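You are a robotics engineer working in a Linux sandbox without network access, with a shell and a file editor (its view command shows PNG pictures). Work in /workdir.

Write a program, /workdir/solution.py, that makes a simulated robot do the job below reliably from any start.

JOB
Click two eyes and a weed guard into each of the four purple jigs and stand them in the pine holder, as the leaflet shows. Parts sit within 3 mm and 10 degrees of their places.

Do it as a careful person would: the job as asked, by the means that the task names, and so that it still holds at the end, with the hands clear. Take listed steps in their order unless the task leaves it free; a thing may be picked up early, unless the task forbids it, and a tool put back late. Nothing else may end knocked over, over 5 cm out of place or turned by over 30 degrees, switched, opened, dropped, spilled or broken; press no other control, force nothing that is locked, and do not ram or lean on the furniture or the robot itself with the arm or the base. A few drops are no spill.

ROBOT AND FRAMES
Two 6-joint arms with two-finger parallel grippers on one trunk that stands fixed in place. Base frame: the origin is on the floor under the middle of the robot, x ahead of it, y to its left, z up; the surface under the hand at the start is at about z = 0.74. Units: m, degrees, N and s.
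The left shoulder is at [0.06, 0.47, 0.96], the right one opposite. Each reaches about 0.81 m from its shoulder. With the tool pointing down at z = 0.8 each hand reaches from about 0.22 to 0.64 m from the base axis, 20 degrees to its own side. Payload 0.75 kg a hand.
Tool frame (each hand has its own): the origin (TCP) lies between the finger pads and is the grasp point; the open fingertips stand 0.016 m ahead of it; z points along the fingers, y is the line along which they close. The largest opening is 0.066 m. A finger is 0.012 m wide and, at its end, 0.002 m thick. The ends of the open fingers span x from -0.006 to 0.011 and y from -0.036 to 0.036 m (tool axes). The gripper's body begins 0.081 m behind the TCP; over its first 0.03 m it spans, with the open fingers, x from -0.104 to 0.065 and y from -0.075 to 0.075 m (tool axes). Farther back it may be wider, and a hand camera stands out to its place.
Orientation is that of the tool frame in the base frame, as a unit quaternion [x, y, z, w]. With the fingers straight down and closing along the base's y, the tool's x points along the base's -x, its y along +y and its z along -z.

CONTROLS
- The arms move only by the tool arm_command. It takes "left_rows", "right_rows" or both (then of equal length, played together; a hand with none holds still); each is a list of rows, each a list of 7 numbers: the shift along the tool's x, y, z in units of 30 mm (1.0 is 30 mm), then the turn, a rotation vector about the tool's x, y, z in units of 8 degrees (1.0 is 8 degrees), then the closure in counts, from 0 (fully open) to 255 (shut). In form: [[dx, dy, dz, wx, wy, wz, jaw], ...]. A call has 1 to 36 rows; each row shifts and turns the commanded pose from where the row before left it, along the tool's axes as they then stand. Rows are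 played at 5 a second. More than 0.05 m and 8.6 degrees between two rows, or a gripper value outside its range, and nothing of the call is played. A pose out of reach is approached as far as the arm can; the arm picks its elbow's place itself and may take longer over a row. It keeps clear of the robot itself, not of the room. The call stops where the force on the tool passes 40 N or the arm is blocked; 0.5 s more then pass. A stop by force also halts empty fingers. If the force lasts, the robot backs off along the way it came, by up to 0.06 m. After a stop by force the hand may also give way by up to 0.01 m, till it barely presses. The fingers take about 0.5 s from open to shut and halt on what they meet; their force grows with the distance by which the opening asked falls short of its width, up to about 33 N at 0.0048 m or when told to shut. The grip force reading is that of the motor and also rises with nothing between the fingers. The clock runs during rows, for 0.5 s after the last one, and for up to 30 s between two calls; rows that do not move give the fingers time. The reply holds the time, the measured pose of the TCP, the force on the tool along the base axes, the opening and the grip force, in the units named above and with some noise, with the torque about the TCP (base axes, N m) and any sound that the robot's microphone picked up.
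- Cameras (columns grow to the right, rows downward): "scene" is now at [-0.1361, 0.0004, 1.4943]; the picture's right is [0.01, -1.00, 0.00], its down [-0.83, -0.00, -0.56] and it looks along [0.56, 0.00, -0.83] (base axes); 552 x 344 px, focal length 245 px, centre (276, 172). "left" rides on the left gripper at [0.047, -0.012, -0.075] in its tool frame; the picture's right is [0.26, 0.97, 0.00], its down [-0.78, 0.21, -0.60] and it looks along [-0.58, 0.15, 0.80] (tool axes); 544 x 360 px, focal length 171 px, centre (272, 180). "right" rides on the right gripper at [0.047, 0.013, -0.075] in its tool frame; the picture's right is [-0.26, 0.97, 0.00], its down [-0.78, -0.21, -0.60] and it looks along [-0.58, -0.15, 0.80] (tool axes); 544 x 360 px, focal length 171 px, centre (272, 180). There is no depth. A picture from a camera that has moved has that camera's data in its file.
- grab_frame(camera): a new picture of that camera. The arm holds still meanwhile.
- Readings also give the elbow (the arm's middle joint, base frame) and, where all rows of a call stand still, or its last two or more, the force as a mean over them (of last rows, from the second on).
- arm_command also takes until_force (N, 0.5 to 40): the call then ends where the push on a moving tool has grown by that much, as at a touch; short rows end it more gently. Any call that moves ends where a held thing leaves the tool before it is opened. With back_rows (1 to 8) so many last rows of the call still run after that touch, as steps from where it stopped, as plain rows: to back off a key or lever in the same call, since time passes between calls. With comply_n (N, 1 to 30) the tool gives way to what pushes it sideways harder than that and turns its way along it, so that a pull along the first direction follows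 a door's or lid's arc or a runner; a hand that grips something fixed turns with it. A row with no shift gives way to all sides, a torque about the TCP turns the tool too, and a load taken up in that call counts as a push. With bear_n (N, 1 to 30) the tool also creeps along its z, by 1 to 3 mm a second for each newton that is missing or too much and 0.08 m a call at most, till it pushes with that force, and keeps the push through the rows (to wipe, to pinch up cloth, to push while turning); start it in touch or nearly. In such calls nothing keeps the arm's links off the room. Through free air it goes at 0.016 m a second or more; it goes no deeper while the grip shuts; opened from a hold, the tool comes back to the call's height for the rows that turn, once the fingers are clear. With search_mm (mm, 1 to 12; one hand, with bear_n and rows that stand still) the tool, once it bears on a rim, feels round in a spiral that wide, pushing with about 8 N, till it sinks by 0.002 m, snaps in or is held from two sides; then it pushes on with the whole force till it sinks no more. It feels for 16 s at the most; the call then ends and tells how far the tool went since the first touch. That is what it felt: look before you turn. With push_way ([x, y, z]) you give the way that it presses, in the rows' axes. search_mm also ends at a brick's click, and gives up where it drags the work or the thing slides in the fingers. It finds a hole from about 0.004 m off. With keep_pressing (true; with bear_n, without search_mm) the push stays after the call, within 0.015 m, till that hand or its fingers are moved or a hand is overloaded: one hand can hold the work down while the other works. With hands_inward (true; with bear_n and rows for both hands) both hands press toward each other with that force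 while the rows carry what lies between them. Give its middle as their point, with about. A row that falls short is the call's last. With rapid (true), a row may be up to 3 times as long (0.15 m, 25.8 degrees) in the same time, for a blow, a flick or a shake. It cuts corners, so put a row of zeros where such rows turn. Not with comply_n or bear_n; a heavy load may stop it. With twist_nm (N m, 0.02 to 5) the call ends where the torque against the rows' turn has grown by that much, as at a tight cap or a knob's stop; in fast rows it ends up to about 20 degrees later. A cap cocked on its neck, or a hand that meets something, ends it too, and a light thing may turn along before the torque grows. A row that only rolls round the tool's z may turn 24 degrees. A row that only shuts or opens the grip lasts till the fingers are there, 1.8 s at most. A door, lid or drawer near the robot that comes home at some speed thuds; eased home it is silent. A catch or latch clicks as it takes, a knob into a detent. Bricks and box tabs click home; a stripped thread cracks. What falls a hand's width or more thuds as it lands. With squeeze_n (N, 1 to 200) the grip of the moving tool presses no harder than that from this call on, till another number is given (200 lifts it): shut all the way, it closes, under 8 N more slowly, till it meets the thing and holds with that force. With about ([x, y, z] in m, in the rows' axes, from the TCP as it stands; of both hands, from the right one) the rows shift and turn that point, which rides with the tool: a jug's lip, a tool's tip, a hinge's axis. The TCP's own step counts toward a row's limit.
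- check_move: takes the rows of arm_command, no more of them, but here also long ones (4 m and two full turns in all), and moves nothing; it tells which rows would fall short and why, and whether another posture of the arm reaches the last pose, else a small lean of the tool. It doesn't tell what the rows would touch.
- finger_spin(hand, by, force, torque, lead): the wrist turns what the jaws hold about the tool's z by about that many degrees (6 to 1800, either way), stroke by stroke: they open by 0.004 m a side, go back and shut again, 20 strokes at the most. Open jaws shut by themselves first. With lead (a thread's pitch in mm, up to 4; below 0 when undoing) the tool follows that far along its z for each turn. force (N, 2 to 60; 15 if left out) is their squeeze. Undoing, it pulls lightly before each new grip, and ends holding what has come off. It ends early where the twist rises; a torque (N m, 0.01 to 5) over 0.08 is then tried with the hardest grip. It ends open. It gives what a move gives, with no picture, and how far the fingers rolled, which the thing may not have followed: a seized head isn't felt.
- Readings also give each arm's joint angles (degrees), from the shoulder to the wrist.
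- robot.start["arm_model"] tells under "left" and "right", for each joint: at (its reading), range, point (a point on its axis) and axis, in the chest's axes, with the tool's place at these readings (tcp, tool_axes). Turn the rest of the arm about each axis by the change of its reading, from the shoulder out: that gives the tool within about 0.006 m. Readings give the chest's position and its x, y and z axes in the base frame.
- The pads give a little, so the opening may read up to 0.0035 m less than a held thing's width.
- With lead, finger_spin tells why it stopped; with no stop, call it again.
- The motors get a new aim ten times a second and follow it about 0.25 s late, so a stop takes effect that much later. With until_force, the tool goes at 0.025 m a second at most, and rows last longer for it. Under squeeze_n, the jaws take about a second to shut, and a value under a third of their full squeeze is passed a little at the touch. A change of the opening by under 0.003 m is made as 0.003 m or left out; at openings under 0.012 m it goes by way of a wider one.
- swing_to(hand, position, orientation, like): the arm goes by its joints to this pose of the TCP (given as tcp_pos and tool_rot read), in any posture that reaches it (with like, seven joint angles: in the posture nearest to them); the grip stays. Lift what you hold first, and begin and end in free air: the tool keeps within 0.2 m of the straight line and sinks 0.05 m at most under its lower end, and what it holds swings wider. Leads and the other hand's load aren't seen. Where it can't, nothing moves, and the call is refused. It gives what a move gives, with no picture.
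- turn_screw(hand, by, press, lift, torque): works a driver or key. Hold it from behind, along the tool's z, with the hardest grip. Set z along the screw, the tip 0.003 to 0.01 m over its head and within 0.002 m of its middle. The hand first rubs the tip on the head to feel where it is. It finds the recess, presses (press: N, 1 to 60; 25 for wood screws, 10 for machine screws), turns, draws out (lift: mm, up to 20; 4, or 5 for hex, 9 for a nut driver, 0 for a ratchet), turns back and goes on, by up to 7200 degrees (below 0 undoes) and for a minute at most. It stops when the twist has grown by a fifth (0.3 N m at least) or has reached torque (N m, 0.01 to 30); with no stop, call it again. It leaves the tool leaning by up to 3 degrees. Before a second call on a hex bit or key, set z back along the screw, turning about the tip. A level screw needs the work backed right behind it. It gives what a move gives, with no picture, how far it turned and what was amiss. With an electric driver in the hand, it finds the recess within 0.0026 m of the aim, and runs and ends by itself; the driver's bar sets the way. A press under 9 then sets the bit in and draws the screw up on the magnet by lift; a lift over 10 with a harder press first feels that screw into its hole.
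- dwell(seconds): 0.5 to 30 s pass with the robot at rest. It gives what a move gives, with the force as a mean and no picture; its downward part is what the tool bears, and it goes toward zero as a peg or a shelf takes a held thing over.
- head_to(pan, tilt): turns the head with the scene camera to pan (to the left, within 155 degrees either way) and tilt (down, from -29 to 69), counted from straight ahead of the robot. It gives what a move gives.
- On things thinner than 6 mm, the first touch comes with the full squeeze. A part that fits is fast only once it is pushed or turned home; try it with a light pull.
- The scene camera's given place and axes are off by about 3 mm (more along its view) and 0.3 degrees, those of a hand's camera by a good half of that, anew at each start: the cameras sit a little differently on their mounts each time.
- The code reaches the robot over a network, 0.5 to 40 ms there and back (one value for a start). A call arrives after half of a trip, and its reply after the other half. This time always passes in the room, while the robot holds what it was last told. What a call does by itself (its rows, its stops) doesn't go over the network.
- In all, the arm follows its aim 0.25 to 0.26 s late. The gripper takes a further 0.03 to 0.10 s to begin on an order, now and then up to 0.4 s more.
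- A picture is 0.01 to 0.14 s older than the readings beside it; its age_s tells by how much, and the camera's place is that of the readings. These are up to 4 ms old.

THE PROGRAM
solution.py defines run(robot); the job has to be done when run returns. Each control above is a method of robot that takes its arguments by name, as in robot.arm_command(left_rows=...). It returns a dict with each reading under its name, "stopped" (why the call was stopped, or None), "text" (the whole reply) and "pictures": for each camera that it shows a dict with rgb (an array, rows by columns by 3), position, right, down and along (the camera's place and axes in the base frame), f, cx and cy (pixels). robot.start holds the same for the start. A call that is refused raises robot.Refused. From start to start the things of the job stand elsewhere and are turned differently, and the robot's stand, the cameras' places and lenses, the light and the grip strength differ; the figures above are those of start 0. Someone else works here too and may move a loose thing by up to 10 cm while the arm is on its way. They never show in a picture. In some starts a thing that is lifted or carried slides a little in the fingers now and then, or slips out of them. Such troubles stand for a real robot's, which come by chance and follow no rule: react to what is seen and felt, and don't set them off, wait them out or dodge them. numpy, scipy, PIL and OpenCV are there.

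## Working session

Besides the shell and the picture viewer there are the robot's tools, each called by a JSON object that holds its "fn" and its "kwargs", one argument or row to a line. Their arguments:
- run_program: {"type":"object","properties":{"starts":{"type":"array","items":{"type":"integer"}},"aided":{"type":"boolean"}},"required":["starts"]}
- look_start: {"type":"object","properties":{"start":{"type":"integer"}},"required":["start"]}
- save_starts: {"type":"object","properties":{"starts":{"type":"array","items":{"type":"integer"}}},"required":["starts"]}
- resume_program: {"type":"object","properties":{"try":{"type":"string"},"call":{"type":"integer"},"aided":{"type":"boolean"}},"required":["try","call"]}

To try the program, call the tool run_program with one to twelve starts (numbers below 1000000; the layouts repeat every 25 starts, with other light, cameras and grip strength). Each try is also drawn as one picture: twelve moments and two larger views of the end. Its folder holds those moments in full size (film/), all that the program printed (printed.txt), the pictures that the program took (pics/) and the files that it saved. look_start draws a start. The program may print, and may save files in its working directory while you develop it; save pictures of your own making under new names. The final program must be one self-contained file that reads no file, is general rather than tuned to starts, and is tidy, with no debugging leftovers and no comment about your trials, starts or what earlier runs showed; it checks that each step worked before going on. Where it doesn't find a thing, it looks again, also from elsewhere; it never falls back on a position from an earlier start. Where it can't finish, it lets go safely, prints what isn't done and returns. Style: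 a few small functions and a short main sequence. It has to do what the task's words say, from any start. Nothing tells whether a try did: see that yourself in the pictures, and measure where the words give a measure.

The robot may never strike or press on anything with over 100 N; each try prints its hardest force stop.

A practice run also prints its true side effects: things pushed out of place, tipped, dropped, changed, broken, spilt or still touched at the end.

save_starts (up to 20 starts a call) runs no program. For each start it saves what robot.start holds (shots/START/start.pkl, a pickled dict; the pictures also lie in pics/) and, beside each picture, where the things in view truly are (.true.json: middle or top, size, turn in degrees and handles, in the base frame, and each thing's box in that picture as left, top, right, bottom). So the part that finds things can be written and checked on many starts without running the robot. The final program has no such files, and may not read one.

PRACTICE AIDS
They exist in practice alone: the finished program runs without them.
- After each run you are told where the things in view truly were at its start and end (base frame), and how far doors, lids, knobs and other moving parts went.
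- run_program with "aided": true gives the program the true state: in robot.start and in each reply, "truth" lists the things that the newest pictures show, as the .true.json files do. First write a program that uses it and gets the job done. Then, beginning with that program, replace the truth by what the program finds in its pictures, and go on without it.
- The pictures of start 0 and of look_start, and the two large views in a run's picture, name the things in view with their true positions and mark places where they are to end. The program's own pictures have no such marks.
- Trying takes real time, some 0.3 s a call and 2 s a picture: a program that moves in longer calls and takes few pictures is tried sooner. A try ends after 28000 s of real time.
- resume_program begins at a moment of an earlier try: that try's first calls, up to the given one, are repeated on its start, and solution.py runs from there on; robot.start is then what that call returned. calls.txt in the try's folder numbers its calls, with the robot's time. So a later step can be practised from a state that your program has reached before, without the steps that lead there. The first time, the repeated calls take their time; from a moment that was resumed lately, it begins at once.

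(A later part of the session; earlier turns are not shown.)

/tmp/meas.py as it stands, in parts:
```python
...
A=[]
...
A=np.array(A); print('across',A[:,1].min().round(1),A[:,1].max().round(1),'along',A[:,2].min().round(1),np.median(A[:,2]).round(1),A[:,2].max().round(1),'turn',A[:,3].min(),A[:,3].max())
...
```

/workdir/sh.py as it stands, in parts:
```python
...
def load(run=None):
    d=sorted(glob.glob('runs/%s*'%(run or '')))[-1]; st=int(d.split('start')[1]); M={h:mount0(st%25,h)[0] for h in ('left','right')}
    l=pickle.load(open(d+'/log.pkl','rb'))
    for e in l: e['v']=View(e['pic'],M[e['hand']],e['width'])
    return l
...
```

View /workdir/pics/end0.png

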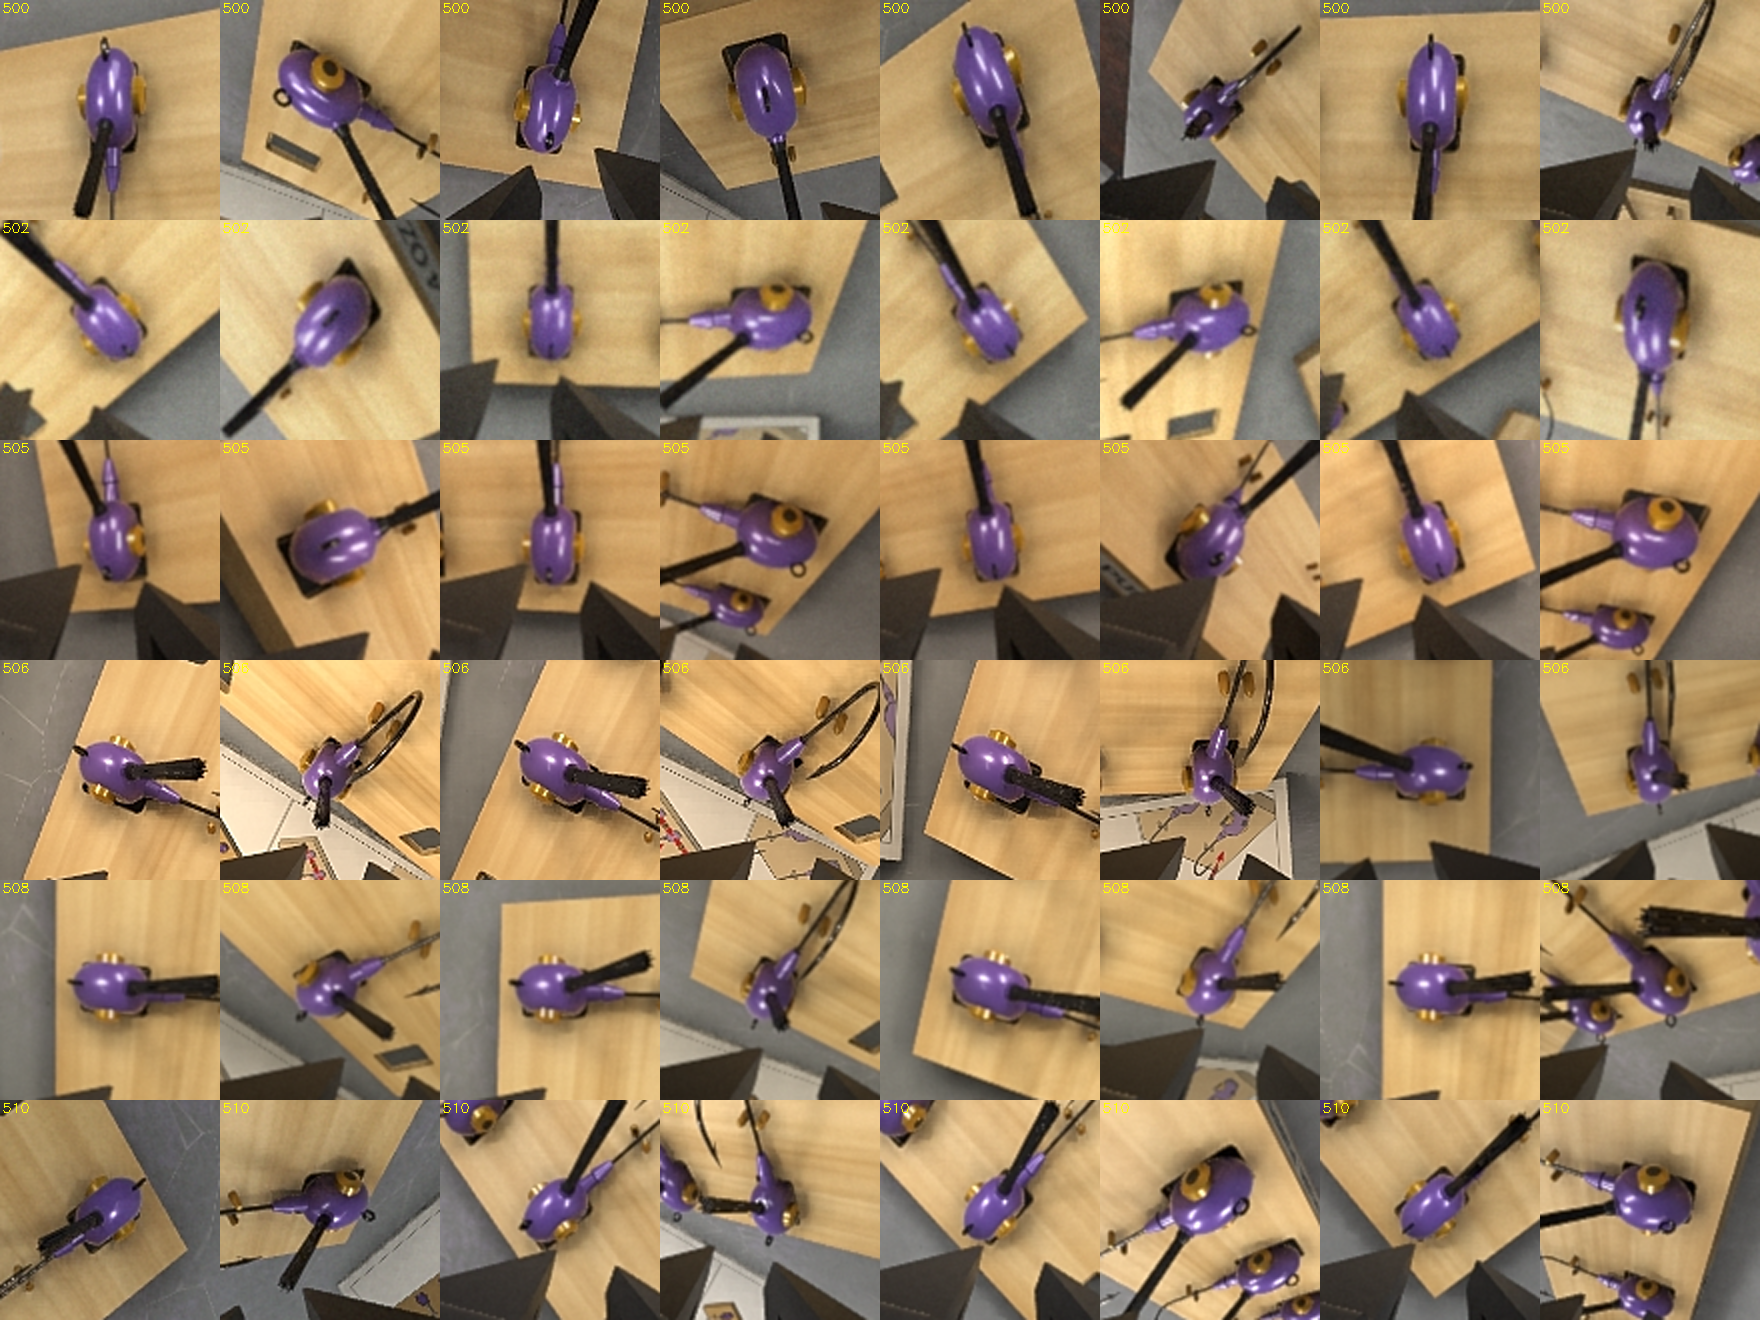

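View /workdir/pics/end1.png

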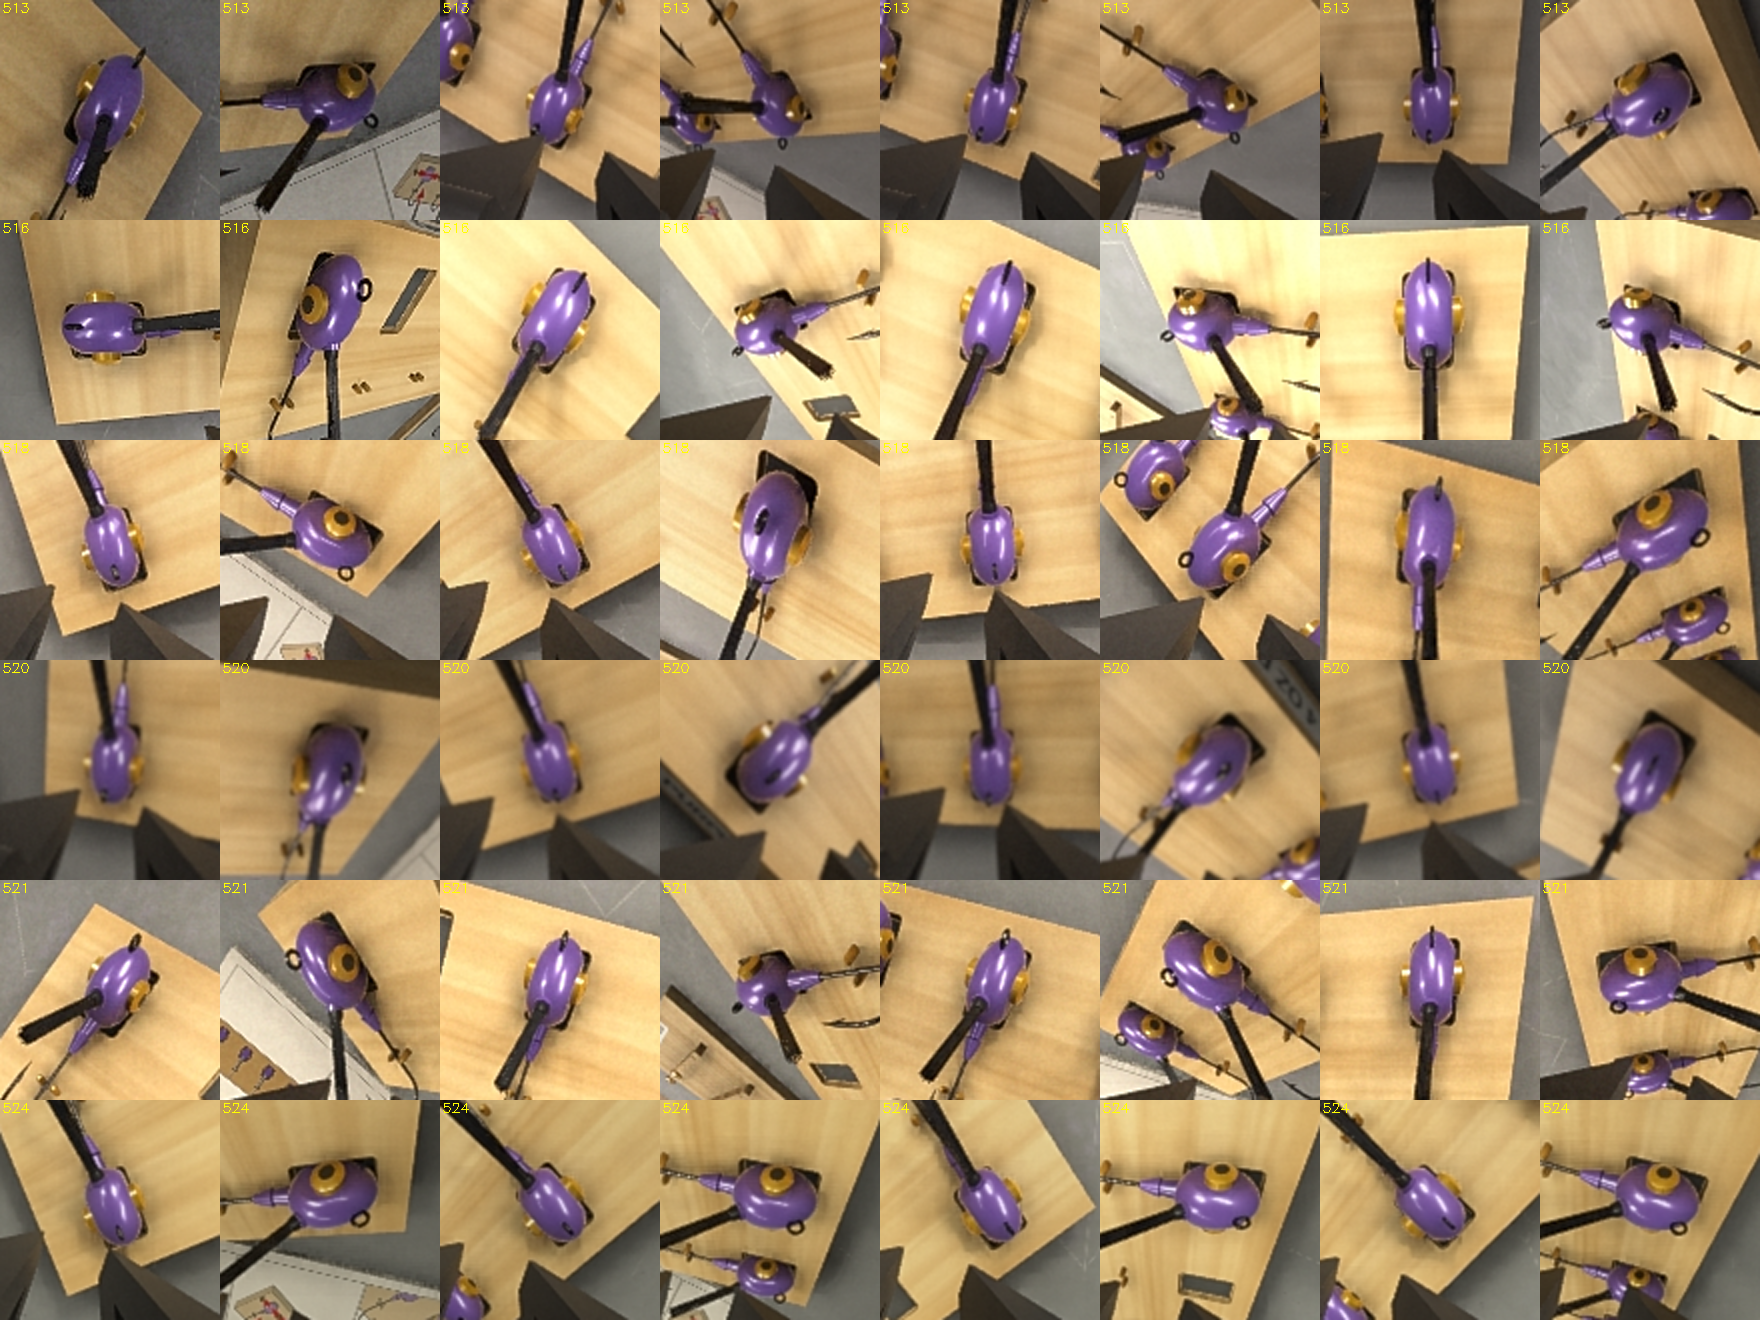

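View /workdir/pics/end2.png

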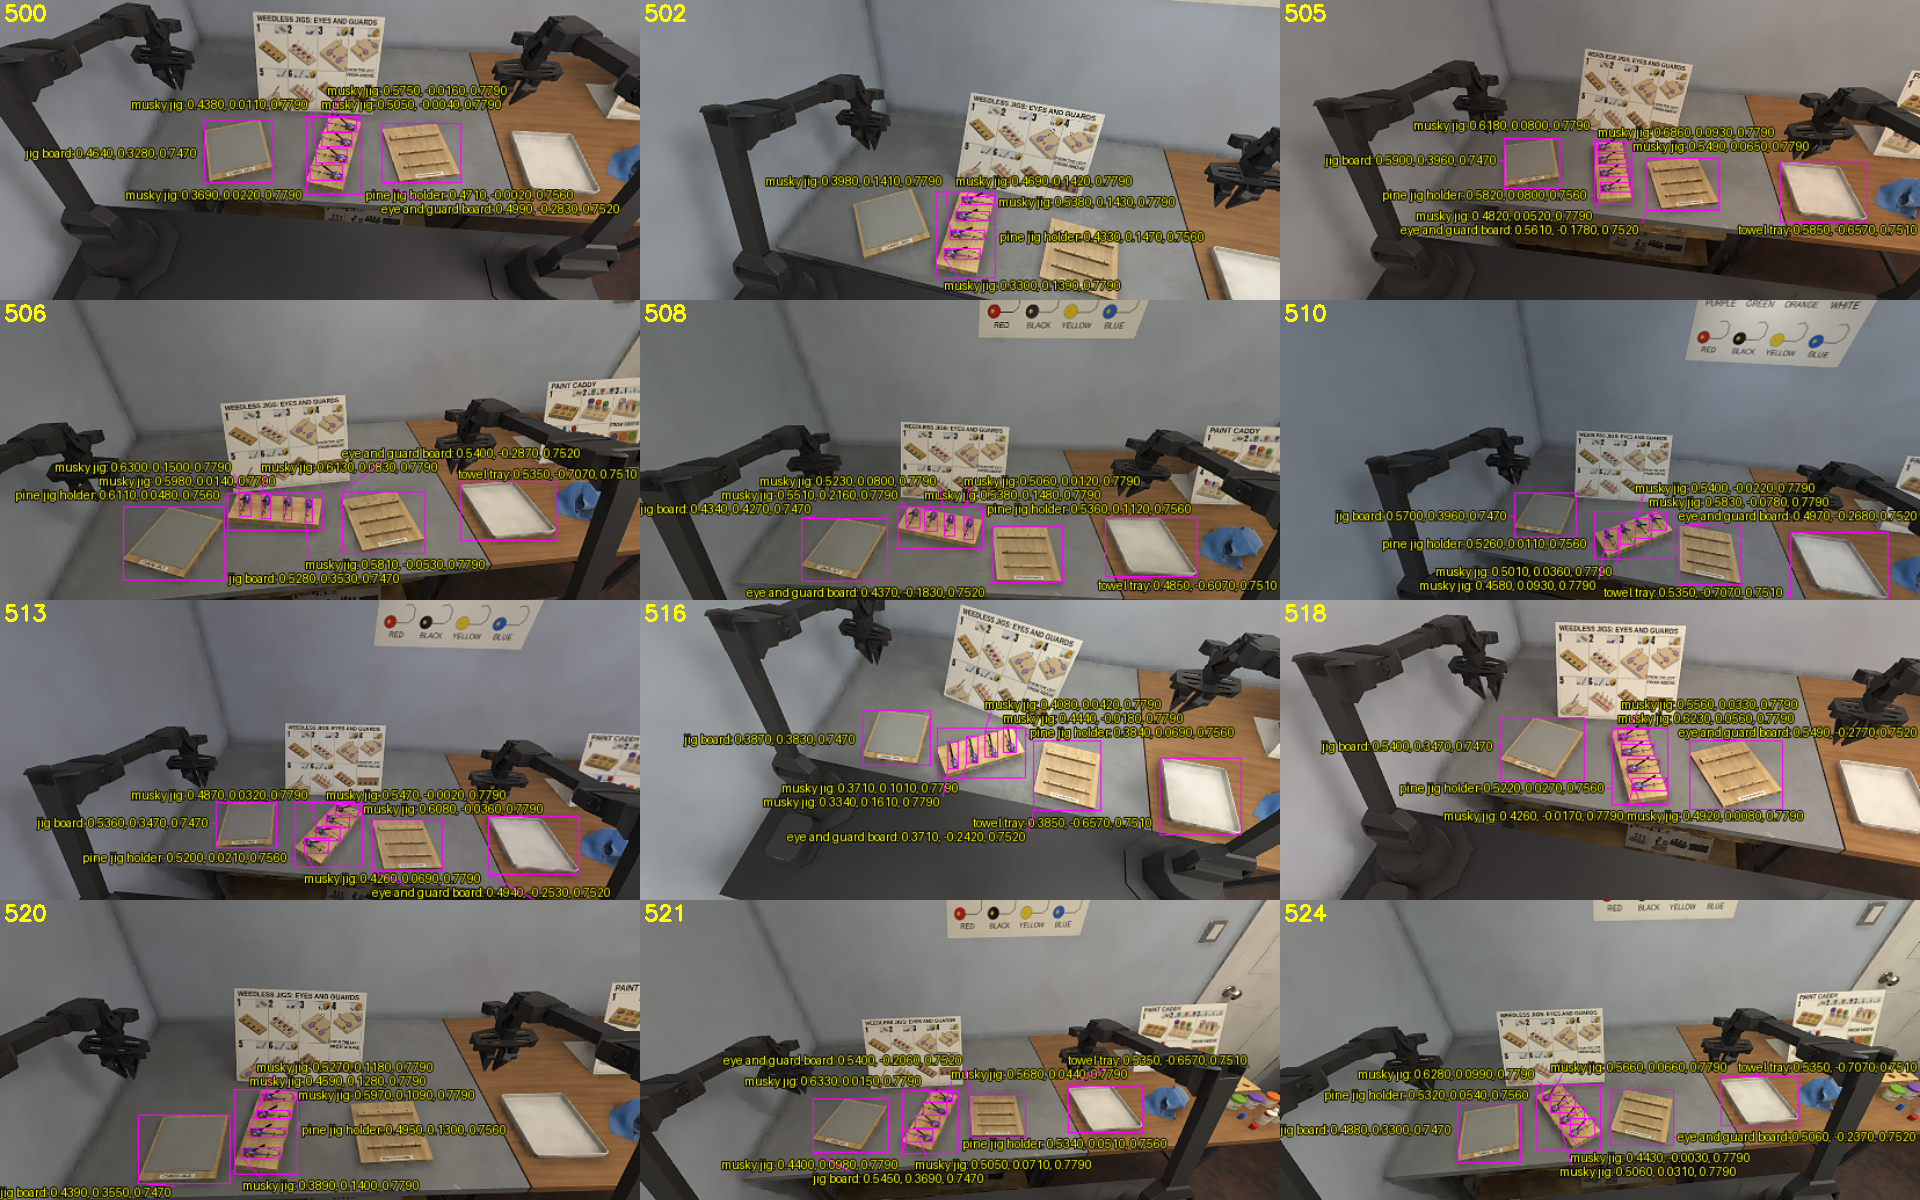

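{"fn": "save_starts", "kwargs": {
  "starts": [500,502,505,506,508,510,513,516,518,520,521,524]
}}

```text
shots/500: start.pkl, pics/000_scene.true.json, pics/000_right.true.json, pics/000_left.true.json
shots/502: start.pkl, pics/000_scene.true.json, pics/000_right.true.json, pics/000_left.true.json
shots/505: start.pkl, pics/000_scene.true.json, pics/000_right.true.json, pics/000_left.true.json
shots/506: start.pkl, pics/000_scene.true.json, pics/000_right.true.json, pics/000_left.true.json
shots/508: start.pkl, pics/000_scene.true.json, pics/000_right.true.json, pics/000_left.true.json
shots/510: start.pkl, pics/000_scene.true.json, pics/000_right.true.json, pics/000_left.true.json
shots/513: start.pkl, pics/000_scene.true.json, pics/000_right.true.json, pics/000_left.true.json
shots/516: start.pkl, pics/000_scene.true.json, pics/000_right.true.json, pics/000_left.true.json
shots/518: start.pkl, pics/000_scene.true.json, pics/000_right.true.json, pics/000_left.true.json
shots/520: start.pkl, pics/000_scene.true.json, pics/000_right.true.json, pics/000_left.true.json
shots/521: start.pkl, pics/000_scene.true.json, pics/000_right.true.json, pics/000_left.true.json
shots/524: start.pkl, pics/000_scene.true.json, pics/000_right.true.json, pics/000_left.true.json
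```

```bash
cd /workdir; cmp solution.py runs/043_start500/solution.py && echo same-as-run; ls shots/500 shots/500/pics; python - <<'EOF'
import json,glob
j=json.load(open(glob.glob('/workdir/shots/500/pics/*scene.true.json')[0]))
print(json.dumps(j)[:1500])
EOF
cat >> /tmp/meas.py <<'EOF'
np.set_printoptions(suppress=True,precision=1)
print(A[np.argsort(-np.abs(A[:,2]-6.6))[:8]])
EOF
python /tmp/meas.py
```

```text
same-as-run
shots/500:
pics
start.pkl

shots/500/pics:
000_left.json
000_left.png
000_left.true.json
000_right.json
000_right.png
000_right.true.json
000_scene.json
000_scene.png
000_scene.true.json
{"time_s": 0.0, "things": [{"name": "pine jig holder", "centre": [0.471, -0.002, 0.756], "size": [0.29, 0.115, 0.032], "yaw": -11.0, "tilt": 0, "foot_top_z": [0.74, 0.772], "box": [264, 100, 311, 167]}, {"name": "musky jig", "centre": [0.408, 0.306, 0.764], "size": [0.104, 0.019, 0.038], "yaw": -68.0, "tilt": 90, "foot_top_z": [0.755, 0.774], "box": [192, 131, 219, 145]}, {"name": "musky jig", "centre": [0.45, 0.317, 0.764], "size": [0.104, 0.019, 0.038], "yaw": -73.0, "tilt": 90, "foot_top_z": [0.755, 0.774], "box": [192, 123, 219, 135]}, {"name": "musky jig", "centre": [0.495, 0.339, 0.764], "size": [0.104, 0.019, 0.038], "yaw": -66.0, "tilt": 90, "foot_top_z": [0.755, 0.774], "box": [189, 113, 215, 126]}, {"name": "musky jig", "centre": [0.537, 0.349, 0.764], "size": [0.104, 0.019, 0.038], "yaw": -71.0, "tilt": 90, "foot_top_z": [0.755, 0.774], "box": [189, 106, 215, 117]}, {"name": "stem eye", "centre": [0.425, -0.233, 0.763], "size": [0.013, 0.013, 0.011], "yaw": -78.0, "tilt": 0, "foot_top_z": [0.758, 0.769]}, {"name": "stem eye", "centre": [0.479, -0.221, 0.763], "size": [0.013, 0.013, 0.011], "yaw": -78.0, "tilt": 0, "foot_top_z": [0.758, 0.769]}, {"name":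 "stem eye", "centre": [0.434, -0.272, 0.763], "size": [0.013, 0.013, 0.011], "yaw": -78.0, "tilt": 0, "foot_top_z": [0.758, 0.769]}, {"name": "stem eye", "centre": [0.442, -0.311, 0.763], "size": [0.013, 0.013, 0.011], "yaw": -78.0, "tilt": 0, "foot_top_z": [0.758, 0.769]}, {"name": "stem eye", "centre": [0.496, -0.
across -1.9 1.5 along 4.1 6.4 9.1 turn -2.0 2.0
largest distance from the median place, mm: 2.7
[[518.    0.3   9.1  -1. ]
 [500.    0.3   4.1  -1. ]
 [506.   -1.3   4.4  -1. ]
 [500.   -1.2   4.5  -1. ]
 [508.    0.9   8.6  -1. ]
 [505.    0.3   8.4   1. ]
 [516.    0.6   4.8  -2. ]
 [520.    1.    4.8   0. ]]
```

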